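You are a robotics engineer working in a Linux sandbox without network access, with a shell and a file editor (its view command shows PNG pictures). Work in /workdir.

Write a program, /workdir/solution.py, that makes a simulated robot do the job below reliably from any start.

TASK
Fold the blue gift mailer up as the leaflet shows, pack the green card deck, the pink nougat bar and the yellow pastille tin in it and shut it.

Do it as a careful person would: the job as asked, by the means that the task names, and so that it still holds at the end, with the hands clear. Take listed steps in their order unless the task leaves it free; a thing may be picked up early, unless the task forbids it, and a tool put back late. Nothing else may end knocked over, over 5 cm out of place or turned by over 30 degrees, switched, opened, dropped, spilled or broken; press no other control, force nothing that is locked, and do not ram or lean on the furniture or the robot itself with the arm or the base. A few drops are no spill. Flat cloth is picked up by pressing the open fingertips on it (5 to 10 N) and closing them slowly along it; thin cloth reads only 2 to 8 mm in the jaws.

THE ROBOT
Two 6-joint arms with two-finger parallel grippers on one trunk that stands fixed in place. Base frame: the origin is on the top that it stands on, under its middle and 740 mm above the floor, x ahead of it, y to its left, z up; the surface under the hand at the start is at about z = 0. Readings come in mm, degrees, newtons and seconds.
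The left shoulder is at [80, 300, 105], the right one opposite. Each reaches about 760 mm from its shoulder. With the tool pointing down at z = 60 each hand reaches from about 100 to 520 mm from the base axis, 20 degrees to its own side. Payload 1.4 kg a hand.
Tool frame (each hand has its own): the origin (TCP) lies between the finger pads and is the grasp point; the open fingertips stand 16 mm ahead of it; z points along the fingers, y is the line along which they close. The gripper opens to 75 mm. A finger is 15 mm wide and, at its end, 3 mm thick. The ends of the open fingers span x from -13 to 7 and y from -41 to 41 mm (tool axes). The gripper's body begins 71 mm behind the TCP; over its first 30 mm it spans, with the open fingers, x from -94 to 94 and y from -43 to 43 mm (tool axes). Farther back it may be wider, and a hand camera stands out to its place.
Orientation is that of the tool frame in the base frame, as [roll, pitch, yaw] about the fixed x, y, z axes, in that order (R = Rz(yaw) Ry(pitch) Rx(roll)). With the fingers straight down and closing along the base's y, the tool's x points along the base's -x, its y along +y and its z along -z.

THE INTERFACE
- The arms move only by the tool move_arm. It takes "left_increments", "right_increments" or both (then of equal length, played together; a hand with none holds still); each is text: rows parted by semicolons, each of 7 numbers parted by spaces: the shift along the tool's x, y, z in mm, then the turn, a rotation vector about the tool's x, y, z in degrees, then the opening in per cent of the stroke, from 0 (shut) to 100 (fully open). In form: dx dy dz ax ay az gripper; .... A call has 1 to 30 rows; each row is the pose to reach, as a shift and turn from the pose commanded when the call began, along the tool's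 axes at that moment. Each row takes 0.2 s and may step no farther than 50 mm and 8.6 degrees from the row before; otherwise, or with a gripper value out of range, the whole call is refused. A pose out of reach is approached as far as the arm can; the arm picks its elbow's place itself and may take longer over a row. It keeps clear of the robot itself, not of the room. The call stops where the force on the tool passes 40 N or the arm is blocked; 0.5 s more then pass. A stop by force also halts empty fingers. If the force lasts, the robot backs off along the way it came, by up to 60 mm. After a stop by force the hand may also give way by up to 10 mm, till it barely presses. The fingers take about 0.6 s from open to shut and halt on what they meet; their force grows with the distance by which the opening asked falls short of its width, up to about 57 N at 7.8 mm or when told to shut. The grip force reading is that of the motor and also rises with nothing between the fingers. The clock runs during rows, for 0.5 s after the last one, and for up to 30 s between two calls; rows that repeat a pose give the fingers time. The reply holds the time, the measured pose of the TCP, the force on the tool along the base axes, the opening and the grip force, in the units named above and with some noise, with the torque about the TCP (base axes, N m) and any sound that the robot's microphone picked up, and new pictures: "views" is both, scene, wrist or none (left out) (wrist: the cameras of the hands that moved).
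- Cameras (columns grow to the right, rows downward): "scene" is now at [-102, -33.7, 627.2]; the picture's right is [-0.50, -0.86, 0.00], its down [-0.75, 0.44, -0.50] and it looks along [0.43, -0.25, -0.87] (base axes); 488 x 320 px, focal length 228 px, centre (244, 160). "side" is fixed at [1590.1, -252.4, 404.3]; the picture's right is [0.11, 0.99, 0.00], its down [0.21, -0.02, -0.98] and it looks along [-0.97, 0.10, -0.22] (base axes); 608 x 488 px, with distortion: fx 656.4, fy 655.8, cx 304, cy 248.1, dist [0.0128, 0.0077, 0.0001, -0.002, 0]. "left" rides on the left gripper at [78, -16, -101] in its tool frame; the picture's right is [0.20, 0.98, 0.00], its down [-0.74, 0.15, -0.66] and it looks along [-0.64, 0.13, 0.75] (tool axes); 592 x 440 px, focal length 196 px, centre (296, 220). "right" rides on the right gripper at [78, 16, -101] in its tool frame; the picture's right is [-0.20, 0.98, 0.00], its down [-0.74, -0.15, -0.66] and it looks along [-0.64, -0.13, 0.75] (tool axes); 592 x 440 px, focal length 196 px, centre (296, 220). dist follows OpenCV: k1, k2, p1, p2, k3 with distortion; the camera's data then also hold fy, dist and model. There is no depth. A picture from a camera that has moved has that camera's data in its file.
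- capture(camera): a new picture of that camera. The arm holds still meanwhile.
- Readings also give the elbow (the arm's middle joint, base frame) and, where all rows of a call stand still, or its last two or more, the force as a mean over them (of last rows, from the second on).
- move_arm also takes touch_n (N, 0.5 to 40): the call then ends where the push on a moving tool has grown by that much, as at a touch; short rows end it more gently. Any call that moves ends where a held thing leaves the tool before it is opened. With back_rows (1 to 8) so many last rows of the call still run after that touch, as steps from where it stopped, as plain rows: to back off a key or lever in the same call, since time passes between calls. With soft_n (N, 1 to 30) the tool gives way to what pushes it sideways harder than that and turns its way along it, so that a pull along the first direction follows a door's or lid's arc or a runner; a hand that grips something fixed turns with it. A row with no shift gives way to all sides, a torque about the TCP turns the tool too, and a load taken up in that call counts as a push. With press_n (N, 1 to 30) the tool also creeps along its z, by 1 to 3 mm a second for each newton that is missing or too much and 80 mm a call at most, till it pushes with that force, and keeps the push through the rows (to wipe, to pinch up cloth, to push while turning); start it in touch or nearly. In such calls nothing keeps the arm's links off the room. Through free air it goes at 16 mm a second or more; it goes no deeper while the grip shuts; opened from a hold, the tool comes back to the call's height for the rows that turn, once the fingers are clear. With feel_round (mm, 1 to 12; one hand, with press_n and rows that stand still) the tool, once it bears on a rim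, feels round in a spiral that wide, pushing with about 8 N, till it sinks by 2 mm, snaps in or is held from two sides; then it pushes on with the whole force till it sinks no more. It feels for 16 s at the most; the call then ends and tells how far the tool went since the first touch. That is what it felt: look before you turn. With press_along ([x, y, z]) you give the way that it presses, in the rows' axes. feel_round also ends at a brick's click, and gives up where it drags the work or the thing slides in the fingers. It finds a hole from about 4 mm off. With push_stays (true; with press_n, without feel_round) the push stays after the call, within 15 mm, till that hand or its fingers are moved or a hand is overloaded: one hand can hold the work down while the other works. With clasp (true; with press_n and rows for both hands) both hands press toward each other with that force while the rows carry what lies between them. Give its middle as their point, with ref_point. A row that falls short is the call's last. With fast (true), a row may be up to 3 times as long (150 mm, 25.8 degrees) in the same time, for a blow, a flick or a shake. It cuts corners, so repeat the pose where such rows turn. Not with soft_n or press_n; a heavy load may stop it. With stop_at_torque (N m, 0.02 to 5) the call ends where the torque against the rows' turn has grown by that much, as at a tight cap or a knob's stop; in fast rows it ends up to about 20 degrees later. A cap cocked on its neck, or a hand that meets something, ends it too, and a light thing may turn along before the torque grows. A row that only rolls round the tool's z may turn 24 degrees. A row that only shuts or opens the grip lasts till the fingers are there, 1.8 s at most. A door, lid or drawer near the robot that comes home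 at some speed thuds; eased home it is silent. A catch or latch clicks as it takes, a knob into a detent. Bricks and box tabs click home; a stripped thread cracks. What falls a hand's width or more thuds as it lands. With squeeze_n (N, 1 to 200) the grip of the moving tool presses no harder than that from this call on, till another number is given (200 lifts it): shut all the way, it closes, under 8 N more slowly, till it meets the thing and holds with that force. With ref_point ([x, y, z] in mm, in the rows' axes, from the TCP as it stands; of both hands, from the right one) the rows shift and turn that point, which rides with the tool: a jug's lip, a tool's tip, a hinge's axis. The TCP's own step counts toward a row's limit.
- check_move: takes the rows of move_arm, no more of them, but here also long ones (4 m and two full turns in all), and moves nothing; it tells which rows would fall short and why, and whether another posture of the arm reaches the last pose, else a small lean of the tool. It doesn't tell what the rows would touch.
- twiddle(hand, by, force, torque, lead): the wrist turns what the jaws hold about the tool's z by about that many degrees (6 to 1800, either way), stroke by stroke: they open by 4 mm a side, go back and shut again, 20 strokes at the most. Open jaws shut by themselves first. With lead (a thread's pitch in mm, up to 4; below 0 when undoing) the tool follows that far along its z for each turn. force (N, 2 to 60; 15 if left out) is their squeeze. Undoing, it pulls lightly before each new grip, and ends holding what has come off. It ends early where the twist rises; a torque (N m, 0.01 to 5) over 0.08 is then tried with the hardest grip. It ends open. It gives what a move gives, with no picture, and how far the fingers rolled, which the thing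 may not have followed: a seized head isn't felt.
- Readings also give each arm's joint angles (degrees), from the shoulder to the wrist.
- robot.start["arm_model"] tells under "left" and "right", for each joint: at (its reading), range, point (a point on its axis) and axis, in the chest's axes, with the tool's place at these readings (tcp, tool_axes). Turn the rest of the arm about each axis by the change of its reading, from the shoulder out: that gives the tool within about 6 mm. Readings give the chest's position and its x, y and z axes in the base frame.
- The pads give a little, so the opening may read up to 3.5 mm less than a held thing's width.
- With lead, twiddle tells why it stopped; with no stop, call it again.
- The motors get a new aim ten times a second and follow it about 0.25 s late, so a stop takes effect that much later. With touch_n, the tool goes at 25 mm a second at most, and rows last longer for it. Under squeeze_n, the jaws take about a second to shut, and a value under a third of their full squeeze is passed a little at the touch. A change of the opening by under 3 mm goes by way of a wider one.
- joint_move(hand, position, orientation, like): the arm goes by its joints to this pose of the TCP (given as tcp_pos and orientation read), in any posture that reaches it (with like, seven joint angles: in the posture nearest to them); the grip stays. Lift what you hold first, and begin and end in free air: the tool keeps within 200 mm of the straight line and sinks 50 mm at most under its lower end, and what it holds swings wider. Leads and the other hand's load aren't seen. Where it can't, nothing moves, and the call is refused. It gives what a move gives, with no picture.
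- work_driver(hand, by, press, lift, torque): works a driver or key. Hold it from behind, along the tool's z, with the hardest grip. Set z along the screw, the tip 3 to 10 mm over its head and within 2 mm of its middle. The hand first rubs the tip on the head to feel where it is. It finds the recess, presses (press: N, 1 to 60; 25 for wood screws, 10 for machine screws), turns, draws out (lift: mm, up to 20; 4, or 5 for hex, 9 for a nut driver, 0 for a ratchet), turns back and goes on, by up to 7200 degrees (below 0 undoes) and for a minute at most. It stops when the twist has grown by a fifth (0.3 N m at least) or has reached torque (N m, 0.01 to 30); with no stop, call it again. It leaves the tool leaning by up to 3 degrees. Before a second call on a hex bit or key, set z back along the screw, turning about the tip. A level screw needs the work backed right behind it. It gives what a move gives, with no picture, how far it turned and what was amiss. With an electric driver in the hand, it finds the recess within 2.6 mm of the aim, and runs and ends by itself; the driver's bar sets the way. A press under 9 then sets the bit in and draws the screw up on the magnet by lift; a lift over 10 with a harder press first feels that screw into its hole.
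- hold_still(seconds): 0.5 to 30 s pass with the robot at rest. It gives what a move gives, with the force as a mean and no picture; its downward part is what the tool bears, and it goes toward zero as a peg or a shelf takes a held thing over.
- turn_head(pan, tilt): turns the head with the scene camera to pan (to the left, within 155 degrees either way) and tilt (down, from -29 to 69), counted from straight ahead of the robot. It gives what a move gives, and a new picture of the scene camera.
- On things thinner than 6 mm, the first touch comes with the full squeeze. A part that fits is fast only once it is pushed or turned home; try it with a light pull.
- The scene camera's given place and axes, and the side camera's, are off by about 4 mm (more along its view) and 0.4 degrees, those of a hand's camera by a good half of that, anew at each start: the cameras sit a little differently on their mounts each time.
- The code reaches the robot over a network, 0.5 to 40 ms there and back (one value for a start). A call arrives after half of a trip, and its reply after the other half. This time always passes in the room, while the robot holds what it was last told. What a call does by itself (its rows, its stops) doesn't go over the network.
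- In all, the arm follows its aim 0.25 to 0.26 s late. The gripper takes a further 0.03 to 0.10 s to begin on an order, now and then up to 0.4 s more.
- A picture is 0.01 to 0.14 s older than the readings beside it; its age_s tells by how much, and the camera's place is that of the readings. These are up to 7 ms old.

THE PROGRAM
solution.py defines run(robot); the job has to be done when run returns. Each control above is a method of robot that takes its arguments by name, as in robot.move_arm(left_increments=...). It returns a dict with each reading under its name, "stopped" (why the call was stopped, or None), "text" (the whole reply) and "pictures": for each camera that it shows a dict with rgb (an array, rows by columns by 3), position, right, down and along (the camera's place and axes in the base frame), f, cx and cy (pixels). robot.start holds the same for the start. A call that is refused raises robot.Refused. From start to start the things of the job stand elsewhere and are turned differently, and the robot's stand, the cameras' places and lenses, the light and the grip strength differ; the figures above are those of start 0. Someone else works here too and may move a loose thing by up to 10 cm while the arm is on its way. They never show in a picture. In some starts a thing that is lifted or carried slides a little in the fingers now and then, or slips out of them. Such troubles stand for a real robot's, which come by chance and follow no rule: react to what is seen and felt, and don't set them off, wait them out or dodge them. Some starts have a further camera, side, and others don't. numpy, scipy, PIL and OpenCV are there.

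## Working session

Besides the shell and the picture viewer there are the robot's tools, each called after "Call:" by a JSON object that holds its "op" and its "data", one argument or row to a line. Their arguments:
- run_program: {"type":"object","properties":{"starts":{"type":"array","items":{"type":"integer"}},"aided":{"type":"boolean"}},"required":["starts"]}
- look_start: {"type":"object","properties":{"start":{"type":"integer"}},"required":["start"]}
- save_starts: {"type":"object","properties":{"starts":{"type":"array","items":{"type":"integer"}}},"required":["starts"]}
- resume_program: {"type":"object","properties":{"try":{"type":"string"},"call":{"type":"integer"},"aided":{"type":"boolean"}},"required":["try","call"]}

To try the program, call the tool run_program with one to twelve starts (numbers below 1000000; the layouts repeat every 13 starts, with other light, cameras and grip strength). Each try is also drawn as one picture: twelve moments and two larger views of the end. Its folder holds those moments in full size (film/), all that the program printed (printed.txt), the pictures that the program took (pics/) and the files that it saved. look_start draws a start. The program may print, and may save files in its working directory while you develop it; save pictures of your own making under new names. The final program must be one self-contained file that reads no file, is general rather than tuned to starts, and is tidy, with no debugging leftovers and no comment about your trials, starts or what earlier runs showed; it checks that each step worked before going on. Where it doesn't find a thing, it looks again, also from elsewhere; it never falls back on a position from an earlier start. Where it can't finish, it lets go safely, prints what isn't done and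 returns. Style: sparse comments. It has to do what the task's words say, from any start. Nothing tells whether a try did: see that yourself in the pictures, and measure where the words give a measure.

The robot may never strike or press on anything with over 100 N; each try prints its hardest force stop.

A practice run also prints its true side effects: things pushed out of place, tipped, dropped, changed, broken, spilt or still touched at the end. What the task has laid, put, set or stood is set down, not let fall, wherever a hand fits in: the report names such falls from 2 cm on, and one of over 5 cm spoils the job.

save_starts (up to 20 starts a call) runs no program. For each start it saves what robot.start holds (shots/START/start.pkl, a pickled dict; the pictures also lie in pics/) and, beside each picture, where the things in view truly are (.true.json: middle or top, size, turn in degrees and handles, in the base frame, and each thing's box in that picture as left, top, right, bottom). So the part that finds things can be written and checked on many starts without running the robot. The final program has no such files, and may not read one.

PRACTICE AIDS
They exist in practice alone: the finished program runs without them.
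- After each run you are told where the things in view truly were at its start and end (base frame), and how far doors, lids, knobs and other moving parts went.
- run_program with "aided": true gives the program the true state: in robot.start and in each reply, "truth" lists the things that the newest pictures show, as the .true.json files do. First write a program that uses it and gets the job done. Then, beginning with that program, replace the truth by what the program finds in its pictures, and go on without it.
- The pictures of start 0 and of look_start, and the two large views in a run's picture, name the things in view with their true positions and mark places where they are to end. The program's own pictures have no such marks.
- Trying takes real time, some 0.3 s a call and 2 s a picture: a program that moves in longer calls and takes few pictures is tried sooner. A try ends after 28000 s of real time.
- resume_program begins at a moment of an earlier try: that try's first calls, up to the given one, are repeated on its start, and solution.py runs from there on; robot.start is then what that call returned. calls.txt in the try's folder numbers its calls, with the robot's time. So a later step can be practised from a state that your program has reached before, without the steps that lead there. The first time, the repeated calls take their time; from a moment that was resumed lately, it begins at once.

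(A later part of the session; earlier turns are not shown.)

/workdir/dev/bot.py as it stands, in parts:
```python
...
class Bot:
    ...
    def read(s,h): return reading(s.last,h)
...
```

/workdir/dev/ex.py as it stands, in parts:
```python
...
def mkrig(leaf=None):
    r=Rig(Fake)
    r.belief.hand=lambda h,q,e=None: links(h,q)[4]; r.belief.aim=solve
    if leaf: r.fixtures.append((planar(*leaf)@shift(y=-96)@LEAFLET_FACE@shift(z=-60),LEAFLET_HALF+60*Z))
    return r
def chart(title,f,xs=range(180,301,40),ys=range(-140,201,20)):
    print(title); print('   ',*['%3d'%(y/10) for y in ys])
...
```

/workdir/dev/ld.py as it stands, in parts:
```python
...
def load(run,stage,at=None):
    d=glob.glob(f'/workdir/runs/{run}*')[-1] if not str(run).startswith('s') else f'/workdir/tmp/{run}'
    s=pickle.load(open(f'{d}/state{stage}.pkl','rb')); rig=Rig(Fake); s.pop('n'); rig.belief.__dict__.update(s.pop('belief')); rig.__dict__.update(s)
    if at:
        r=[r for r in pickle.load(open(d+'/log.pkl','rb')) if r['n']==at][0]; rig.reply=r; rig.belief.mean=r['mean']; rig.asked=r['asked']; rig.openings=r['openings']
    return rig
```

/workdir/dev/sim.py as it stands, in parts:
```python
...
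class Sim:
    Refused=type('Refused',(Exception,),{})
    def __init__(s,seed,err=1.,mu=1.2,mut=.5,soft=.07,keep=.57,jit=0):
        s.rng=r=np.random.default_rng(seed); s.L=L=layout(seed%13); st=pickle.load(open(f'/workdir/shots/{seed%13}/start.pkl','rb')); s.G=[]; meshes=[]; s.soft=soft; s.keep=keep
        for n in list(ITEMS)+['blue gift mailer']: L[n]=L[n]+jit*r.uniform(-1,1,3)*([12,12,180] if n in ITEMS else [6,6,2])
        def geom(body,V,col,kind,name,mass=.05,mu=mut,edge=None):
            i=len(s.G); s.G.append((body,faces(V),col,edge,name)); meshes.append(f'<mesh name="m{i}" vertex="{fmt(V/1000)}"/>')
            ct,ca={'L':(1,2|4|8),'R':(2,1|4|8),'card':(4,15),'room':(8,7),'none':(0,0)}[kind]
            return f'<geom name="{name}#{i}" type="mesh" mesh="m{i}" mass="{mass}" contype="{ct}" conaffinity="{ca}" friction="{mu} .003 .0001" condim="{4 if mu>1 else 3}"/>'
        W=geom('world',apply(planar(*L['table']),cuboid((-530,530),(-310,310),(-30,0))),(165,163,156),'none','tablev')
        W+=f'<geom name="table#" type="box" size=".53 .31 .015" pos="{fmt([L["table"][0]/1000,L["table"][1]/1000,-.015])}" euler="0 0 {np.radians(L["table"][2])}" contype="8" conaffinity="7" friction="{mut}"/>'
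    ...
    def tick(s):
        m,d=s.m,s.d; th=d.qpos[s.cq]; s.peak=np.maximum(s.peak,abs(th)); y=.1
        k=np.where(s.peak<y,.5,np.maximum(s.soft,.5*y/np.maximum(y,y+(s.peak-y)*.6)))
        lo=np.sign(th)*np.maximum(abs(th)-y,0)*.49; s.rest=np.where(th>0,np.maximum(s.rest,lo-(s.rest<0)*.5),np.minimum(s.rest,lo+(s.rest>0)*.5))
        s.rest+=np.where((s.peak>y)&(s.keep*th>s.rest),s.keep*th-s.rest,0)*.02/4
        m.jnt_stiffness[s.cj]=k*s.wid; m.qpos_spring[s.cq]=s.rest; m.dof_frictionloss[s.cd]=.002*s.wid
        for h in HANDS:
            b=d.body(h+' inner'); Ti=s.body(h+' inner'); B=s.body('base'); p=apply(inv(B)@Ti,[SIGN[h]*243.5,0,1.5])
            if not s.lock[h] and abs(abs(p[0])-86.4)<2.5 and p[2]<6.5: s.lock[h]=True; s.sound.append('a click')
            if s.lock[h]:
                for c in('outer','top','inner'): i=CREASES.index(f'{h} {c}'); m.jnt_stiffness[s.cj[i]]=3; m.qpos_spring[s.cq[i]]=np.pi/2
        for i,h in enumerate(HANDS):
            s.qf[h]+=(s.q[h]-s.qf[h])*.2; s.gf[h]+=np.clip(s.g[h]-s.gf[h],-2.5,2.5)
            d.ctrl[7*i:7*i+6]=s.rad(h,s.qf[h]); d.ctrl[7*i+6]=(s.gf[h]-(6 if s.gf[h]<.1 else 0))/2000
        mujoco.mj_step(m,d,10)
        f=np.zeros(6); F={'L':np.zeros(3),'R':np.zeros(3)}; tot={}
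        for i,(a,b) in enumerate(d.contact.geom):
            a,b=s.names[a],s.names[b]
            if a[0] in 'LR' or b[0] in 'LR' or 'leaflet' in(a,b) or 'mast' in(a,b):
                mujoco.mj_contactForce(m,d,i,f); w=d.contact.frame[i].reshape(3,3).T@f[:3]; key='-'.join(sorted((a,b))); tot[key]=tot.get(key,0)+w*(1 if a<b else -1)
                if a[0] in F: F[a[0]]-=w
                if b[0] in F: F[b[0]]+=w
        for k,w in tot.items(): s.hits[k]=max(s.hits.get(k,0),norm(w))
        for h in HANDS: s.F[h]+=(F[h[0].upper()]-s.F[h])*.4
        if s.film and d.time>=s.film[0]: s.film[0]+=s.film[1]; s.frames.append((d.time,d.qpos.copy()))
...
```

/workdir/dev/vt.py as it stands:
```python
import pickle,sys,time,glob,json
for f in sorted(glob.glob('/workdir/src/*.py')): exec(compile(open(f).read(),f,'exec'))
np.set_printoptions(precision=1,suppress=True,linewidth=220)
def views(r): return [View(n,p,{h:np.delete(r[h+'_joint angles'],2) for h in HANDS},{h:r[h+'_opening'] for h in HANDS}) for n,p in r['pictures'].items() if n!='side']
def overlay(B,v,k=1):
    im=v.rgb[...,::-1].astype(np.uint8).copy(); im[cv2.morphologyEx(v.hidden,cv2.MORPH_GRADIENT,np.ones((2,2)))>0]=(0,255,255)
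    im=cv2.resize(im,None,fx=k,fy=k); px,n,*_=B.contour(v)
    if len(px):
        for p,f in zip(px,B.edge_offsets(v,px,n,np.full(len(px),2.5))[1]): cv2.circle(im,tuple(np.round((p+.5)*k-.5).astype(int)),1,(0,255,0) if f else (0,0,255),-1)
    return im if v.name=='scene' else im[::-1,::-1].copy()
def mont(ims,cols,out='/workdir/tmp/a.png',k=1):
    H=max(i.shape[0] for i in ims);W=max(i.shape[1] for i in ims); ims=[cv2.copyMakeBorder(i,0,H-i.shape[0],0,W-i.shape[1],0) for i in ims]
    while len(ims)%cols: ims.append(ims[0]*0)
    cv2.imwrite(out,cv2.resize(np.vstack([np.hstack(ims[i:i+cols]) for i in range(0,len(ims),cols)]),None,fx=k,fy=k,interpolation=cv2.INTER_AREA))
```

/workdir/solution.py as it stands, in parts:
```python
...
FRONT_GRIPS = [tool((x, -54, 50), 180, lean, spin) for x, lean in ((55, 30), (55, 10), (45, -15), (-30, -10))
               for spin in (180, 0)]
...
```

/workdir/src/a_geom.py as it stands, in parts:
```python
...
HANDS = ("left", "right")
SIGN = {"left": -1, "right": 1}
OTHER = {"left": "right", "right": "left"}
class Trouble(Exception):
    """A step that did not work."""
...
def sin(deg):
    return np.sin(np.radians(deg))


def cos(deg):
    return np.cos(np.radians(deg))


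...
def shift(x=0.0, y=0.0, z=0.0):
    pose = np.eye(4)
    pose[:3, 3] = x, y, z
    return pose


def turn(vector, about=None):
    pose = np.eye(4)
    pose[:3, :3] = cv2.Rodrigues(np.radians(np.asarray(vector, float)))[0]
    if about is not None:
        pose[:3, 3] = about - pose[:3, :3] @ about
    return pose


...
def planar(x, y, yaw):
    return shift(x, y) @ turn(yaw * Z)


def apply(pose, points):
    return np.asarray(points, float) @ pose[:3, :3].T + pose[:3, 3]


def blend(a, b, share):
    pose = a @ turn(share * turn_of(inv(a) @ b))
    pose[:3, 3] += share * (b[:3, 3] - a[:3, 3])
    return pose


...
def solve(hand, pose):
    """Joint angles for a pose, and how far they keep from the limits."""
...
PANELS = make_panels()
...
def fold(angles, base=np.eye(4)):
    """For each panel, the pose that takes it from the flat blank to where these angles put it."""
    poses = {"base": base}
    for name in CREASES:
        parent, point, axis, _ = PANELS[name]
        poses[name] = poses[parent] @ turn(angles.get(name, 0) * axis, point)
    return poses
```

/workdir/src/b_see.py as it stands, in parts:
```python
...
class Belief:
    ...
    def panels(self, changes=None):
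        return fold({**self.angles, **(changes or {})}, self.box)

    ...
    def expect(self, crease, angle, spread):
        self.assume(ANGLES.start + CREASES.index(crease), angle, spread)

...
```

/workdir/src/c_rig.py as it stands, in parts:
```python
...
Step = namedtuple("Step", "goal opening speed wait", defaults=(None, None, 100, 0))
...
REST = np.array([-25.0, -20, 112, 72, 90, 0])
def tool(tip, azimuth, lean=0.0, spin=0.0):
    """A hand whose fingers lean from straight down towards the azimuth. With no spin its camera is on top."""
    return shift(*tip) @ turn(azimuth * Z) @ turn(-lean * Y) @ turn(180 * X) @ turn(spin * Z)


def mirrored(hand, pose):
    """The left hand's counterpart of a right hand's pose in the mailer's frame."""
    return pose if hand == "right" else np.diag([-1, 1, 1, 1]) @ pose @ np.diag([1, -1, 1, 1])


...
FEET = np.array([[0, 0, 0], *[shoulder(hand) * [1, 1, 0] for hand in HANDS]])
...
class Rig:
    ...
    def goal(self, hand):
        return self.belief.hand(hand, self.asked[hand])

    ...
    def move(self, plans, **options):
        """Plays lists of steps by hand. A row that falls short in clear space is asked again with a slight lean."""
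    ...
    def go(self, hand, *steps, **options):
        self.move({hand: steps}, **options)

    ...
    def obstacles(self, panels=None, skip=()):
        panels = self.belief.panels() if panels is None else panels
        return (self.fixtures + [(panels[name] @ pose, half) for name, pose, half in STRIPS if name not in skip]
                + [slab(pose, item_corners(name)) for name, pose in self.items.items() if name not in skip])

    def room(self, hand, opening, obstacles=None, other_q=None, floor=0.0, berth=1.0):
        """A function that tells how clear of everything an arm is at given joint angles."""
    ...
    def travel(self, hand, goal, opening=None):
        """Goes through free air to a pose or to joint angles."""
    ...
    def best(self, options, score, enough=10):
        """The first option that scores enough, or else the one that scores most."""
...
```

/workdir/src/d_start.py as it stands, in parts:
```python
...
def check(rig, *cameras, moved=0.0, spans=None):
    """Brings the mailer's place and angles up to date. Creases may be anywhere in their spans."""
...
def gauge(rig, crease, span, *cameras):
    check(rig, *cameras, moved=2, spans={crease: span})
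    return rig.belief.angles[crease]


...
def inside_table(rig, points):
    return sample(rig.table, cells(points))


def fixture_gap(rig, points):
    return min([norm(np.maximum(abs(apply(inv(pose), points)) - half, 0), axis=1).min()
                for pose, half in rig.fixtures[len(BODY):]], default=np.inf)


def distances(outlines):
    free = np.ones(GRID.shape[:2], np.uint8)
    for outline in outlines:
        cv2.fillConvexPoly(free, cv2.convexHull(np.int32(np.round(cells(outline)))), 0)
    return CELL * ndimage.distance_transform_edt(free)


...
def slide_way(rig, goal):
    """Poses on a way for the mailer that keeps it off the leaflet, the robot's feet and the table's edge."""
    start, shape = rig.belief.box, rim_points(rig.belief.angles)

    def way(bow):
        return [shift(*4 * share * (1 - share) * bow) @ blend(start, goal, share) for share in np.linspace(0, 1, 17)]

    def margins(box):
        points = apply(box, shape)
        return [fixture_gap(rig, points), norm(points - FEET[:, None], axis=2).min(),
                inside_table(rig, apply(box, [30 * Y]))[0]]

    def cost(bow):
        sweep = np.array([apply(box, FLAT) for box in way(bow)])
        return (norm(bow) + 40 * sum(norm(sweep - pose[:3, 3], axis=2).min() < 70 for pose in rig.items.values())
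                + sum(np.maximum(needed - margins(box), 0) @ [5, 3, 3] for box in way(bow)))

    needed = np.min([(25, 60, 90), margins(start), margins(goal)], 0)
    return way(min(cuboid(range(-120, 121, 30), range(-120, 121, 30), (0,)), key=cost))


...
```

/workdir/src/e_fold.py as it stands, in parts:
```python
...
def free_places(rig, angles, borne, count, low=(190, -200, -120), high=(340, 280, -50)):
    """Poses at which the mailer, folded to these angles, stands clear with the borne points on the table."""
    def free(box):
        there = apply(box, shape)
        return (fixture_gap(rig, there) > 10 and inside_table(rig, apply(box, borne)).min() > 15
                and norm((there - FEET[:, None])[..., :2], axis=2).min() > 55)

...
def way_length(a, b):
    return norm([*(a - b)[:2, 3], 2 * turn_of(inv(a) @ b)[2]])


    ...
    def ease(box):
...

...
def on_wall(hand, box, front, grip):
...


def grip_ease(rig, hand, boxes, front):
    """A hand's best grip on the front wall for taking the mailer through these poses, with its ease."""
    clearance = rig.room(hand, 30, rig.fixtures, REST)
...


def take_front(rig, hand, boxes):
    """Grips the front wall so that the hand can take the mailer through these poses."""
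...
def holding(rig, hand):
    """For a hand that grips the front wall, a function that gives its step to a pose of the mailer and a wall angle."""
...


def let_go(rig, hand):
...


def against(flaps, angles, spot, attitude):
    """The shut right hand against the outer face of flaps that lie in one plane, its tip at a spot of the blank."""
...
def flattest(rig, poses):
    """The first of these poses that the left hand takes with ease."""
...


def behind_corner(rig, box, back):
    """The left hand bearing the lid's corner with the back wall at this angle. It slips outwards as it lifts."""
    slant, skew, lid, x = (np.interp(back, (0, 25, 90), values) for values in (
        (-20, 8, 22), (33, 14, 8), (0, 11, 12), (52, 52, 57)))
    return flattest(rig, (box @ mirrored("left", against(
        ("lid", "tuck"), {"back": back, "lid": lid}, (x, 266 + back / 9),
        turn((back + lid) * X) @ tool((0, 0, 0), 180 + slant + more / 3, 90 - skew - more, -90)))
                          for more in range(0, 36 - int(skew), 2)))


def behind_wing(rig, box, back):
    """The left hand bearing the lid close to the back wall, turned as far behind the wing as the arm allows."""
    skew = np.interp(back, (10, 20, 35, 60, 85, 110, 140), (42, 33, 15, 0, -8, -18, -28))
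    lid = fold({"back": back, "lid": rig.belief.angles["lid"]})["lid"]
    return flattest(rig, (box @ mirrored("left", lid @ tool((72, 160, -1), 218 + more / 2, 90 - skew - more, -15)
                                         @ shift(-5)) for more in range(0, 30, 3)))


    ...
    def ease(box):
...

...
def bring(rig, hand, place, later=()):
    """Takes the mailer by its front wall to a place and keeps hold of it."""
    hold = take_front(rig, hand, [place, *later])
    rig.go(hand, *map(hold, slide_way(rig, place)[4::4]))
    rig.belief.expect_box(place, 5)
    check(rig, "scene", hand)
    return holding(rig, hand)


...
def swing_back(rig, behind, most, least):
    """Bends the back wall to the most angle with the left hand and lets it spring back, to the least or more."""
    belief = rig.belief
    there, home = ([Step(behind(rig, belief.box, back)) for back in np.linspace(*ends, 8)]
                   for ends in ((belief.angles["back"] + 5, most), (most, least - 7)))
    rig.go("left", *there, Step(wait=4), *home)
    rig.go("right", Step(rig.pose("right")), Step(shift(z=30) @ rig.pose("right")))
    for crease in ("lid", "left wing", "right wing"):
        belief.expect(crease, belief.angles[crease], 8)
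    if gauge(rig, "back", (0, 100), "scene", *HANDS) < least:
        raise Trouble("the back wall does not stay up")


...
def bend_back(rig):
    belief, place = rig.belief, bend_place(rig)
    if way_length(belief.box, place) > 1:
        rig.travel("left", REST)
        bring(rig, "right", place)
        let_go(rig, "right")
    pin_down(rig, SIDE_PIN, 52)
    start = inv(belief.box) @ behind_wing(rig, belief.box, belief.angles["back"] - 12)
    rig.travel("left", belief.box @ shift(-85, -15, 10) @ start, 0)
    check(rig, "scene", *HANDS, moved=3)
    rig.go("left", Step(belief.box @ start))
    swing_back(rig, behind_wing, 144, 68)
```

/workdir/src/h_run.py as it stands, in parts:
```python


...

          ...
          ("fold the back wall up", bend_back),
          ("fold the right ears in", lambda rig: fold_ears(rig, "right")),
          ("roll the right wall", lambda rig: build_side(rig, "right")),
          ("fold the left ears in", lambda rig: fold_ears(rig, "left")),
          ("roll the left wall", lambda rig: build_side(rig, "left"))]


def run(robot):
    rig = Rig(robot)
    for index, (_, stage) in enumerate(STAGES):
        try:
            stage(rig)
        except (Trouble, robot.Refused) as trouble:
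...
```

```bash
cd /workdir; python - <<'E'
s=open('src/e_fold.py').read()
s=s.replace('tool((72, 160, -1), 218','tool((72, 138 + back / 4.5, -1), 218').replace('(52, 52, 57)','(52, 53, 61)').replace('266 + back / 9','264 + back / 6')
s=s.replace('''    hold = take_front(rig, hand, [place, *later])
    rig.go(hand, *map(hold, slide_way(rig, place)[4::4]))
''','''    way = slide_way(rig, place)[4::4]
    hold = take_front(rig, hand, [*way, *later])
    rig.go(hand, *map(hold, way))
''')
open('src/e_fold.py','w').write(s)
s=open('src/d_start.py').read()
s=s.replace("norm(points - FEET[:, None], axis=2).min(),\n","feet_gap(points),\n").replace('''def distances(outlines):''','''def feet_gap(points):
    return norm((points - FEET[:, None])[..., :2], axis=2).min()


def distances(outlines):''').replace("needed = np.min([(25, 60, 90)","needed = np.min([(20, 80, 90)")
open('src/d_start.py','w').write(s)
s=open('src/e_fold.py').read()
s=s.replace('''        return (fixture_gap(rig, there) > 10 and inside_table(rig, apply(box, borne)).min() > 15
                and norm((there - FEET[:, None])[..., :2], axis=2).min() > 55)''','''        return fixture_gap(rig, there) > 10 and feet_gap(there) > 55 and inside_table(rig, apply(box, borne)).min() > 15''')
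open('src/e_fold.py','w').write(s)
E
(./rs 3 2 3 moves=1 & ./rs 4 2 3; wait); ./so 3 3 44 150 | grep -v 'm.* r d' ; ./so 4 2 14 150 | grep -v 'set_down\|pick'; ./mk 1 3 027_start3 moves=1
```

```text
failed
failed
== 3 fold the back wall up
> bend_place call 98 t177
< bend_place [222. 29. 0. -85.]
m 105 t188 l d[0 -1 0] F[2 1 -3] o0.0 | 224 30 2 -86 0 F73
fit 108 slr 0.97 box [222.5 30. -85.3] t0 r[0.4 1.8 -0.7] F 73/73 B 42/42
m 109 t189 l d[0 1 0] F[0 -1 -2] o0.0 | 225 29 2 -86 0 B47 lw-5
m 110 t196 l d[2 0 1] F[-1 0 2] o0.0 | 218 29 2 -84 0 B129 L31 lw-2
m 111 t202 l d[0 -1 0] F[1 1 1] o0.0 | 218 30 2 -84 0 B83 L27
m 112 t204 l d[-1 0 0] F[-2 1 2] o0.0 | 218 30 2 -84 0 B65 L19
 fit 116 slr 1.00 box [216.9 29.6 -83.9] t0 l[0. 0.7 0.1] r[-0.3 2.1 -0.6] F 73/73 B 66/66 L 19/19
 hits {'Rfin-right inner': 28, 'Lfin-left wing': 17, 'Lhous-left wing': 1, 'Lfin-lid': 6}
FAILED ['run:66', 'bend_back:312', 'swing_back:272'] Trouble('the back wall does not stay up')
end t205.4 {} box [216.9 29.6 -83.9] t0 l[0. 0.7 0.1] r[-0.3 2.1 -0.6] F 73/73 B 66/66 L 19/19
items ([423.8, 389.2, 8.0], -0.4, 0) ([229.0, -412.0, 8.0], 85.0, 0) ([37.3, -471.1, 8.0], -0.4, 0)
== 2 lift the lid
> get_under_lid call 80 t162
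 > lid_place call 80 t162
 < lid_place [216. 180. 0. -88.]
 > bring right [216. 180. 0. -88.] ([222. 178. 57. -90.]) call 80 t162
 fit 82 r 1.00 box [239.3 197.4 -95.6] t0 r[-2.7 -0.2 0.6] F 73/72
 fit 86 sr 0.98 box [217.4 180.2 -88.2] t0 r[-3. -0.1 0.3] F 73/72
 hits {'Rfin-front': 8}
 hits {'Rfin-front': 8, 'Lupper-left front ear': 3, 'Lfin-tuck': 4}
fit 99 slr 0.98 box [218.7 178.8 -90.3] t0 r[-2.9 -0.7 -0.7] F 72/72 B 4/4 L 3/3
FAILED ['run:66', 'lift_lid:283', 'swing_back:267', 'go:168', 'move:143', 'rows:107', '<lambda>:131', 'reach:124'] Trouble('the left hand cannot reach
end t183.5 {'Lfin-tuck': 3, 'Rfin-base': 26} box [218.7 178.8 -90.3] t0 r[-2.9 -0.7 -0.7] F 72/72 B 4/4 L 3/3
items ([92.8, 468.8, 8.0], 179.9, 0) ([25.1, -130.3, 8.1], 179.4, 0) ([243.3, -313.0, 8.1], 179.7, 0)
resume at call 30
```

```bash
cd /workdir; python - <<'E'
s=open('src/e_fold.py').read()
s=s.replace('138 + back / 4.5','146 + back / 10').replace('behind_wing, 144, 68','behind_wing, 137, 62')
s=s.replace('''    rig.travel("left", belief.box @ shift(-85, -15, 10) @ start, 0)
''','''    rig.travel("left", flattest(rig, [belief.box @ shift(-85, -y) @ start for y in (0, 8, 16)]), 0)
''')
s=s.replace('''    there, home = ([Step(behind(rig, belief.box, back)) for back in np.linspace(*ends, 8)]
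''','''    _, most = rig.best(range(most, most - 16, -3), lambda back: rig.ease("left", [behind(rig, belief.box, back)]), 6)
    there, home = ([Step(behind(rig, belief.box, back)) for back in np.linspace(*ends, 8)]
''')
open('src/e_fold.py','w').write(s)
E
(./rs 3 3 3 moves=1 & ./rs 4 2 3; wait); ./so 3 3 44 150 | grep -v 'm.* r d' ; ./so 4 2 11 150 | grep -v 'set_down\|pick'; ./mk 1 3 027_start3 moves=1
```

```text
failed
== 3 fold the back wall up
> bend_place call 98 t177
< bend_place [222. 29. 0. -85.]
m 105 t188 l d[0 -1 0] F[2 0 -2] o0.0 | 224 30 2 -86 0 F73
fit 108 slr 0.97 box [222. 29.6 -85.3] t0 r[0.3 2.2 -0.7] F 73/73 B 42/42
m 109 t189 l d[0 1 0] F[-1 -1 0] o0.0 | 224 30 2 -86 0
m 110 t196 l d[1 -1 2] F[1 1 3] o0.0 | 217 29 2 -84 0 B130 L5 lbe-2
m 111 t202 l d[0 0 0] F[-1 1 2] o0.0 | 210 27 2 -82 0 B77 L1
m 112 t204 l d[0 0 0] F[-2 -1 -1] o0.0 | 211 27 2 -82 0 B64 lbe-0
 fit 116 slr 0.98 box [209.5 27.1 -81.9] t0 l[0.1 -0.1 0.2] r[0.3 1.8 -0.6] F 73/73 B 65/65
 hits {'Rfin-right inner': 29, 'Lfin-lid': 5}
== done 3 call 116 t205 cpu4
ALL DONE
end t205.2 {} box [209.5 27.1 -81.9] t0 l[0.1 -0.1 0.2] r[0.3 1.8 -0.6] F 73/73 B 65/65
items ([423.8, 389.2, 8.0], -0.4, 0) ([229.0, -412.0, 8.0], 85.0, 0) ([37.3, -471.1, 8.0], -0.4, 0)
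 hits {'Lfin-tuck': 7, 'Rfin-base': 30}
== done 2 call 106 t202 cpu9
== 3 fold the back wall up
> bend_place call 106 t202
< bend_place [168. 14. 0. -82.]
> bring right [168. 14. 0. -82.] call 107 t206
 fit 109 r 1.00 box [225.1 172.2 -92.1] t0 r[-2.6 -1.1 1. ] F 72/71 B 37/37 L 15/16
 !! 111 right row 8 q [92.2 -10. 133.3 21.9 106.6 -7.4] gap -10
FAILED ['run:66', 'bend_back:306', 'bring:238', 'go:168', 'move:161'] Trouble('a move ended early: out of reach')
end t212.5 {'Rfin-front': 9, 'leaflet-right wing': 7} box [225.1 172.2 -92.1] t0 r[96.8 -38.3 0.5] F 72/72 B 37/54 L 15/21 rw -1/-94
items ([92.8, 468.8, 8.0], 179.9, 0) ([25.1, -130.3, 8.1], 179.4, 0) ([243.3, -313.0, 8.1], 179.7, 0)
resume at call 30
```

Call:
{"op": "resume_program", "data": {
  "try": "027_start3",
  "call": 30,
  "aided": true
}}

```text
start 3: the program ran to its end; ended at 251 s after 110 calls; force stops 0; side effects: none; picture: runs/035_start3/film.png
truly, at the start (base frame, mm): blue gift mailer middle [184.0, 52.0, 2.0], turned -112.0 degrees; green card deck middle [422.0, 190.0, 8.0], turned 55.0 degrees; blue gift mailer inside top [188.0, 50.0, 3.0], turned -112.0 degrees; pink nougat bar middle [229.0, -412.0, 8.0], turned 85.0 degrees; yellow pastille tin middle [254.0, -214.0, 8.0], turned 125.0 degrees; mailer leaflet middle [428.0, -342.0, 133.0], turned -94.0 degrees; blue gift mailer left inner wall middle [262.0, 246.0, 2.0], turned to 0.0 degrees (shut 90.0, open 0.0); blue gift mailer left wall top middle [248.0, 209.0, 2.0], turned to 0.0 degrees (shut 90.0, open 0.0); blue gift mailer right lid wing middle [309.0, -116.0, 2.0], turned to 0.0 degrees (shut 90.0, open 0.0); blue gift mailer left back ear middle [309.0, 124.0, 2.0], turned to 0.0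 degrees (shut 90.0, open 0.0); blue gift mailer left outer wall middle [233.0, 172.0, 2.0], turned to -0.0 degrees (shut 90.0, open 0.0); blue gift mailer left lid wing middle [391.0, 86.0, 2.0], turned to 0.0 degrees (shut 90.0, open 0.0); blue gift mailer right back ear middle [224.0, -87.0, 2.0], turned to 0.0 degrees (shut 90.0, open 0.0); blue gift mailer right inner wall middle [106.0, -142.0, 2.0], turned to 0.0 degrees (shut 90.0, open 0.0); blue gift mailer right wall top middle [121.0, -106.0, 2.0], turned to 0.0 degrees (shut 90.0, open 0.0); blue gift mailer left front ear middle [144.0, 191.0, 2.0], turned to -0.0 degrees (shut 90.0, open 0.0)
truly, at the end (base frame, mm): blue gift mailer middle [224.0, 18.0, 2.0], turned -85.0 degrees; green card deck middle [424.0, 365.0, 8.0], turned 120.0 degrees; blue gift mailer inside top [228.0, 18.0, 3.0], turned -85.0 degrees; pink nougat bar middle [229.0, -412.0, 8.0], turned 85.0 degrees; yellow pastille tin middle [73.0, -467.0, 8.0], turned 0.0 degrees; blue gift mailer right inner wall middle [243.0, -190.0, 2.0], turned to 0.4 degrees (shut 90.0, open 0.0); blue gift mailer left lid wing middle [304.0, 135.0, 121.0], turned to 1.4 degrees (shut 90.0, open 0.0); blue gift mailer right wall top middle [239.0, -151.0, 2.0], turned to -0.4 degrees (shut 90.0, open 0.0); blue gift mailer left back ear middle [278.0, 137.0, 35.0], turned to 0.1 degrees (shut 90.0, open 0.0); blue gift mailer right outer wall middle [236.0, -111.0, 2.0], turned to 0.0 degrees (shut 90.0, open 0.0); blue gift mailer lid middle [315.0, 26.0, 121.0], turned to 1.2 degrees (shut 90.0, open 0.0); blue gift mailer right back ear middle [299.0, -90.0, 35.0], turned to 0.1 degrees (shut 90.0, open 0.0); blue gift mailer back wall middle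 [289.0, 24.0, 36.0], turned to 72.0 degrees (shut 90.0, open 0.0); blue gift mailer right front ear middle [172.0, -101.0, 36.0], turned to -0.6 degrees (shut 90.0, open 0.0); blue gift mailer right lid wing middle [324.0, -82.0, 121.0], turned to 0.8 degrees (shut 90.0, open 0.0); blue gift mailer tuck flap middle [339.0, 28.0, 203.0], turned to 1.3 degrees (shut 90.0, open 0.0)
truly, parts that move: blue gift mailer left inner wall turns from 90 (shut) to 0 (open) degrees: 0 at the start, 0 to 0.1 on the way, 0.1 at the end; blue gift mailer left wall top turns from 90 (shut) to 0 (open) degrees: 0 at the start, -0.1 to 0 on the way, -0.1 at the end; blue gift mailer right lid wing turns from 90 (shut) to 0 (open) degrees: 0 at the start, 0 to 0.9 on the way, 0.8 at the end; blue gift mailer left back ear turns from 90 (shut) to 0 (open) degrees: 0 at the start, 0 to 0.1 on the way, 0.1 at the end; blue gift mailer left outer wall turns from 90 (shut) to 0 (open) degrees: -0 at the start, -0 to 0.3 on the way, 0 at the end; blue gift mailer left lid wing turns from 90 (shut) to 0 (open) degrees: 0 at the start, 0 to 1.4 on the way, 1.4 at the end; blue gift mailer right back ear turns from 90 (shut) to 0 (open) degrees: 0 at the start, 0 to 0.7 on the way, 0.1 at the end; blue gift mailer right inner wall turns from 90 (shut) to 0 (open) degrees: 0 at the start, 0 to 0.4 on the way, 0.4 at the end
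```

```bash
cd /workdir; ./so 035 1 200 140 | grep -A200 '> slide' | grep -v '^ *m .* 0$'
```

```text
> slide [300. 87. 0. -100.] call 43 t88
 fit 47 lr 0.98 box [185.6 53.6 -111.4] err [1.6 1.6 0.6] z2 t0
 fit 57 slr 0.99 box [283.6 74.4 -99.8] err [3.6 5.4 0.2] z2 t0
 fit 61 lr 0.98 box [282.8 73. -99.8] err [2.8 4. 0.2] z2 t0
 fit 72 slr 0.99 box [294.9 83. -100. ] err [2.9 4. 1. ] z2 t0
> fold_front call 72 t128
 fit 77 ls 0.99 box [294.9 82.5 -99.7] err [2.9 3.5 1.3] z2 t0
 fit 83 r 0.95 box [294.2 83.1 -100. ] err [2.2 4.1 1. ] z2 t0
 m 86 t154 r d[-16 3 -7] F[-6 3 -1] o43.8 | 294 78 2 -100 0 F10
 m 87 t156 r d[-15 1 -6] F[-5 -3 -2] o43.8 | 295 77 3 -99 2 F21 B2
 fit 88 r 0.85 box [296.7 84. -98.8] err [1.7 7. 0.2] z3 t2 F 27/21
 m 89 t162 r d[-7 1 1] F[-3 1 2] o43.8 | 295 77 2 -99 0 F135 B0
 m 90 t166 r d[1 -1 -2] F[0 0 0] o43.8 | 295 77 2 -99 0 F77
 fit 93 rl 0.98 box [296. 84.2 -98.4] err [2. 5.2 0.6] z2 t0 F 76/77
== done 1 call 96 t177 cpu11
== 2 lift the lid
> get_under_lid call 96 t177
 > lid_place call 96 t177
 < lid_place [219. 23. 0. -80.]
 > bring right [219. 23. 0. -80.] ([226. 22. 57. -82.]) call 96 t177
 fit 98 r 1.00 box [295.8 84.9 -98.4] err [1.8 5.9 0.6] z2 t0 F 76/77
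 fit 102 sr 0.88 box [221.8 24.4 -80.6] err [-0.2 5.4 0.4] z2 t0 F 76/75
 m 104 t192 r d[-1 -1 -1] F[0 0 -2] o2.6 | 224 16 54 -83 13
 m 105 t194 l d[0 0 1] F[-2 -1 1] o0.0 | 224 16 54 -83 13
 m 106 t195 r d[1 -2 1] F[0 -2 8] o2.6 | 221 19 4 -82 3 F79
 m 107 t197 r d[-1 0 -1] F[-1 -2 -1] o33.7 | 221 19 4 -83 3 F77
m 108 t199 r d[-2 -1 0] F[-2 -1 -1] o0.0 | 220 18 4 -83 3
m 109 t200 r d[-1 -1 0] F[1 -1 0] o0.0 | 220 18 4 -83 3
m 110 t201 r d[3 0 3] F[-1 0 10] o0.0 | 221 18 2 -83 0 B4 L3
fit 115 slr 0.94 box [220.8 21.7 -82. ] err [-0.2 3.7 1. ] z2 t0 F 77/77 B 2/4 L 5/3
m 116 t209 l d[4 2 -1] F[2 1 1] o0.0 | 225 18 2 -85 0 B74 L9 T3
m 117 t216 l d[2 1 1] F[0 0 -2] o0.0 | 224 18 2 -85 0 B92 L6
m 118 t220 l d[0 0 0] F[-3 1 0] o0.0 | 224 18 2 -85 0 B47 L1 T1
 fit 122 slr 0.96 box [224.3 22.6 -83.9] err [0.3 4.6 1.1] z2 t0 F 77/76 B 46/47 L 3/1 lw -4/0 rw 5/1
== done 2 call 122 t222 cpu2
== 3 fold the back wall up
> bend_place call 122 t222
< bend_place [224. 23. 0. -84.]
fit 132 slr 0.96 box [225.7 21.8 -84. ] err [1.7 3.8 1. ] z2 t0 F 77/76 B 47/47
m 134 t242 l d[5 -1 3] F[1 0 2] o0.0 | 224 18 2 -85 0 B133
m 135 t248 l d[0 0 0] F[-3 0 0] o0.0 | 224 18 2 -85 0 B85
m 136 t250 l d[-1 0 0] F[-3 0 0] o0.0 | 224 18 2 -85 0 B72
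 fit 140 slr 0.96 box [225.4 21.5 -84. ] err [1.4 3.5 1. ] z2 t0 F 77/76 B 73/72
== done 3 call 140 t251 cpu1
ALL DONE
end t251.3 {} box [225.4 21.5 -84. ] err [1.4 3.5 1. ] z2 t0 F 77/76 B 73/72
items ([424.0, 365.0, 8.0], 120.0, 0) ([229.0, -412.0, 8.0], 85.0, 0) ([73.0, -467.0, 8.0], 0.0, 0)
```

```bash
cd /workdir; cat > tmp/t.py <<'E'
exec(open('dev/ex.py').read())
import sys
from scipy.optimize import differential_evolution as DE
rig=mkrig((292,4)); wall=sys.argv[1]; ear=f'right {wall} ear'; s=1 if wall=='back' else -1
angs=(-18,40,90,130,160)
def build(v):
    box=planar(*v[6:9]); hq=solve('left',on_wall('left',box,76,FRONT_GRIPS[0]))[0]; o=[]
    for a in angs:
        att=tool((0,0,0),*(v[:3]+(v[3:6]-v[:3])*max(a,0)/160)); A={'back':72+8*cos(a)*(a>0),'front':76,ear:a}
        if wall=='front': A.update({'right back ear':82,'back':72})
        p=against([ear],A,(126,s*88),att); q,m=solve('right',box@p)
        c=rig.room('right',0,rig.obstacles(fold(A,box),[ear]),hq,berth=2)(q) if m>0 else m-20
        face=np.degrees(np.arcsin(p[:3,2]@fold(A)[ear][:3,2]))
        o.append((c,2*m,(face+25)))
    return np.array(o)
b=[(100,230),(0,70),(100,280)]*2+[(195,222),(-20,70),(-105,-82)]
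r=DE(lambda v:-build(v).min(),b,seed=1,popsize=8,maxiter=45,polish=False,tol=1e-3); print(wall,r.x,-r.fun,build(r.x).T)
E
(OMP_NUM_THREADS=1 python tmp/t.py back & OMP_NUM_THREADS=1 python tmp/t.py front; wait)
```

```text
Traceback (most recent call last):
  File "/workdir/tmp/t.py", line 4, in <module>
    rig=mkrig((292,4)); wall=sys.argv[1]; ear=f'right {wall} ear'; s=1 if wall=='back' else -1
  File "<string>", line 6, in mkrig
TypeError: planar() missing 1 required positional argument: 'yaw'
Traceback (most recent call last):
  File "/workdir/tmp/t.py", line 4, in <module>
    rig=mkrig((292,4)); wall=sys.argv[1]; ear=f'right {wall} ear'; s=1 if wall=='back' else -1
  File "<string>", line 6, in mkrig
TypeError: planar() missing 1 required positional argument: 'yaw'
```

```bash
cd /workdir; python - <<'E'
s=open('dev/ex.py').read()
a=s.index('    if leaf:'); b=s.index('    return r')
s=s[:a]+'''    if leaf:
        import pickle; P,h=pickle.load(open('/workdir/dev/leaf4.pkl','rb')); r.fixtures.append((shift(leaf[0]-290,leaf[1]-4)@P,h))
'''+s[b:]
open('dev/ex.py','w').write(s)
import pickle; pickle.dump(pickle.load(open('tmp/s4/state1.pkl','rb'))['fixtures'][-1],open('dev/leaf4.pkl','wb'))
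E
(OMP_NUM_THREADS=1 python tmp/t.py back & OMP_NUM_THREADS=1 python tmp/t.py front; wait)
```

```text
front [149.7  33.7 253.7 100.   13.1 172.2 210.   59.3 -86.1] 16.217284740132357 [[20.4 33.8 27.5 26.6 16.2]
 [35.3 61.6 95.7 78.9 67.7]
 [20.3 42.7 36.4 27.9 26.8]]
back [ 189.2   62.7  223.   104.    50.1  102.8  205.4   56.1 -104.2] 8.737315902421528 [[ 9.1  8.7 19.5 11.8 10.1]
 [48.3 17.  42.5 81.8 77.4]
 [ 8.9 44.1 65.1 84.7 97.6]]
```

```bash
cd /workdir; cat > src/f_sides.py <<'E'


# ---------------------------------------------------------------- ears and side walls

EAR_PLACE = (205, 56, -102)
SIDE_PLACE = (220, 35, -88)
# A right hand's azimuth, lean and spin at the start and at the end of folding each ear.
EAR_ATTITUDES = {"back": ((180, 62, 220), (104, 50, 103)), "front": ((150, 34, 240), (100, 13, 172))}


def own(hand, angles):
    """The angles of the mailer as the right hand would meet them in this hand's place."""
    return {name.replace(hand, "@").replace(OTHER[hand], "left").replace("@", "right"): angle
            for name, angle in angles.items()}


def work_place(rig, hand, usual, poses):
    """A pose of the mailer near the usual one at which a hand reaches these poses while the other holds it."""
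    def ease(box):
        return min(rig.ease(hand, [box @ pose for pose in poses], room),
                   grip_ease(rig, OTHER[hand], [belief.box, box], belief.angles["front"])[0])

    belief, room = rig.belief, rig.room(hand, 0, rig.fixtures, REST, floor=-30)
    usual = np.array(usual) if hand == "right" else np.array([usual[0], -usual[1], -180 - usual[2]])
    places = free_places(rig, belief.angles, PANELS["base"][3], 400, usual - (40, 50, 14), usual + (20, 50, 14))
    return rig.best(sorted(places, key=lambda box: way_length(box, planar(*usual))), ease, 10)[1]


def on_ear(hand, wall, angles, angle):
    """The hand's pose in the mailer's frame that holds an ear at this angle."""
    first, last = np.array(EAR_ATTITUDES[wall])
    ear, attitude = f"right {wall} ear", tool((0, 0, 0), *first + (last - first) * max(0, angle) / 160)
    return mirrored(hand, against([ear], {**own(hand, angles), ear: angle}, (126, 88 if wall == "back" else -88), attitude))


def fold_ear(rig, hand, wall):
    belief, ear = rig.belief, f"{hand} {wall} ear"

    def pose(angle):
        return belief.box @ on_ear(hand, wall, belief.angles, angle)

    start = belief.angles[ear] - 18
    rig.travel(hand, pose(start) @ shift(z=-25), 0)
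    check(rig, hand, moved=1)
    rig.go(hand, *[Step(pose(angle), speed=80) for angle in np.linspace(start, 165, 9)], Step(wait=3))
    rig.go(hand, *[Step(pose(angle)) for angle in (140, 115, 90, 62)], Step(pose(62) @ shift(z=-45)))
    belief.expect(wall, belief.angles[wall], 3)
    if gauge(rig, ear, (0, 110), hand, "scene") < 64:
        raise Trouble(f"the {ear} does not stay in")


def fold_ears(rig, hand):
    holder, angles = OTHER[hand], rig.belief.angles
    poses = [on_ear(hand, wall, angles, angle) for wall in EAR_ATTITUDES for angle in (-18, 40, 160)]
    rig.travel(hand, REST)
    bring(rig, holder, work_place(rig, hand, EAR_PLACE, poses))
    for wall in EAR_ATTITUDES:
        fold_ear(rig, hand, wall)
    let_go(rig, holder)


def under_side(angle):
    """The shut right hand under the far end of the side wall's three panels."""
    share = np.clip(angle / 70, 0, 1)
    attitude = blend(tool((0, 0, 0), 160, 45, 300), turn(22 * X) @ tool((0, 0, 0), 180, 25, -90), share)
    return against(["right inner"], {"right outer": angle}, (230 - 4 * share, 30 - 45 * share), attitude)


def rolling(angle):
    """Pose and opening with which the right hand has turned the inner wall over the top by this angle."""
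    lean, radius = np.interp(angle, (110, 165), (25, 0)), np.interp(angle, (0, 180), (58, 50))
    x, z = 90 - radius * sin(angle) + 5 * cos(angle), 75 + radius * cos(angle) + 5 * sin(angle)
    opening = (96 - x) / cos(lean)
    return shift(x, -15, z) @ turn(22 * X) @ tool((0, 0, 0), 180, lean, -90) @ shift(y=-opening / 2), opening


def raise_side(rig, hand):
    belief, holder = rig.belief, OTHER[hand]
    roll = turn(-9 * SIGN[hand] * Y, -93 * SIGN[hand] * X)
    low = shift(z=-14) @ roll @ mirrored(hand, under_side(0))
    poses = [shift(30 * SIGN[hand]) @ low, *[mirrored(hand, rolling(angle)[0]) for angle in (0, 90, 180)]]
    place = work_place(rig, hand, SIDE_PLACE, poses)
    rig.travel(hand, REST)
    hold = bring(rig, holder, place, [place @ roll])
    box = belief.box
    rig.travel(hand, box @ poses[0], 0)
    rig.go(holder, hold(box @ roll))
    rig.move({holder: [Step(), Step(), hold(box)],
              hand: [Step(box @ low), Step(box @ shift(z=14) @ low),
                     *[Step(box @ mirrored(hand, under_side(angle)), speed=80) for angle in range(20, 91, 10)]]})
    belief.expect("back", belief.angles["back"], 4)
    for wall in EAR_ATTITUDES:
        belief.expect(f"{hand} {wall} ear", 90, 3)
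    for crease in ("top", "inner"):
        belief.expect(f"{hand} {crease}", belief.angles[f"{hand} {crease}"] + 5, 6)
    if gauge(rig, f"{hand} outer", (0, 100), "scene", *HANDS) < 72:
        raise Trouble(f"the {hand} wall did not come up")
    rig.go(holder, holding(rig, holder)(belief.box, 90))
    belief.expect("front", 89, 3)


def roll_side(rig, hand):
    belief, box = rig.belief, rig.belief.box
    course = [rolling(angle) for angle in range(0, 181, 15)]
    for pose, opening in course:
        rig.go(hand, Step(box @ mirrored(hand, pose), opening, 60), squeeze_n=20)
    rig.go(hand, Step(opening=0, wait=1))
    rig.go(hand, Step(opening=30), Step(rig.goal(hand) @ shift(z=-75)))
    for crease in ("outer", "top", "inner"):
        belief.expect(f"{hand} {crease}", 90, 2)
    belief.expect("back", 86, 4)
    check(rig, "scene", *HANDS, moved=3)
    let_go(rig, OTHER[hand])
E
python - <<'E'
s=open('src/h_run.py').read()
a=s.index('          ("fold the right ears'); b=s.index('def run')
s=s[:a]+'''          ("fold the left ears in", lambda rig: fold_ears(rig, "left")),
          ("fold the right ears in", lambda rig: fold_ears(rig, "right")),
          ("raise the right wall", lambda rig: raise_side(rig, "right")),
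          ("roll the right wall", lambda rig: roll_side(rig, "right")),
          ("raise the left wall", lambda rig: raise_side(rig, "left")),
          ("roll the left wall", lambda rig: roll_side(rig, "left"))]


'''+s[b:]
open('src/h_run.py','w').write(s)
s=open('dev/sim.py').read().replace("s.keep*th-s.rest,0)*.02/4","s.keep*th-s.rest,0)*.02/1.5").replace("soft=.07","soft=.09"); open('dev/sim.py','w').write(s)
E
./rs 3 3 7 moves=1 soft=.09; ./so 3 4 74 150 | grep -v '^ *m .* 0$'
```

```text
failed
== 4 fold the left ears in
> fold_ears left call 116 t205
 > work_place left (205,56,-102) .. call 117 t208
 < work_place [222. -56. 0. -80.]
 > bring right [222. -56. 0. -80.] call 117 t208
 fit 119 r 0.98 box [210.3 25.5 -81.3] t0 r[-1.7 -3.1 -0. ] F 73/73 B 73/70 L -2/-0
 fit 123 sr 0.97 box [222.7 -55.1 -79.9] t0 r[-2.2 -0.3 -0.2] F 73/72 B 71/70
 hits {'Rfin-front': 11}
 > fold_ear left back call 123 t217
 fit 125 l 0.95 box [222.5 -55.4 -79.8] t0 l[2.1 1.2 1.4] r[-1.6 0.3 -0.3] F 73/72 B 71/70
 m 126 t226 l d[3 4 4] F[-1 3 4] o0.0 | 227 -59 2 -82 0 B71 lbe142 lw10
 m 127 t230 l d[4 6 7] F[-2 5 4] o0.0 | 227 -60 2 -82 0 B62 lbe143
 m 128 t235 l d[0 0 -1] F[0 1 0] o0.0 | 224 -55 2 -80 0 B70 lbe82
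 fit 130 ls 0.83 box [222.1 -56.7 -79.8] t0 l[0.6 0.3 1.3] r[-2.3 0.9 -0.5] F 73/72 B 71/70 lbe 88/82 lw -0/9
 hits {'Rfin-front': 13, 'Lfin-left back ear': 7, 'Lheel-left wing': 7}
 > fold_ear left front call 130 t235
 fit 132 l 0.90 box [221.8 -56.7 -79.9] t0 l[-0.6 1.6 0.2] r[-2.4 1.5 -0.3] F 73/72 B 70/70 lbe 88/82 lw -0/9
 m 133 t245 l d[10 1 7] F[4 3 22] o0.0 | 230 -66 2 -81 0 lfe148
 m 135 t249 l d[0 0 -1] F[2 -1 0] o0.0 | 225 -53 5 -79 2 lfe85 ro2
 fit 137 ls 0.89 box [223.3 -53.4 -80.1] t2 l[2.8 -1.2 0.3] r[0.4 2.3 -0.1] F 72/72 B 70/70 lfe 3/85 lbe 88/82 lw -0/9
 hits {'Rfin-front': 41, 'Lfin-left front ear': 27}
FAILED ['run:66', '<lambda>:9', 'fold_ears:58', 'fold_ear:49'] Trouble('the left front ear does not stay in')
end t248.7 {} box [223.3 -53.4 -80.1] t2 l[2.8 -1.2 0.3] r[0.4 2.3 -0.1] F 72/72 B 70/70 lfe 3/85 lbe 88/82 lw -0/9
items ([423.8, 389.2, 8.0], -0.4, 0) ([229.0, -412.0, 8.0], 85.0, 0) ([37.3, -471.1, 8.0], -0.4, 0)
```

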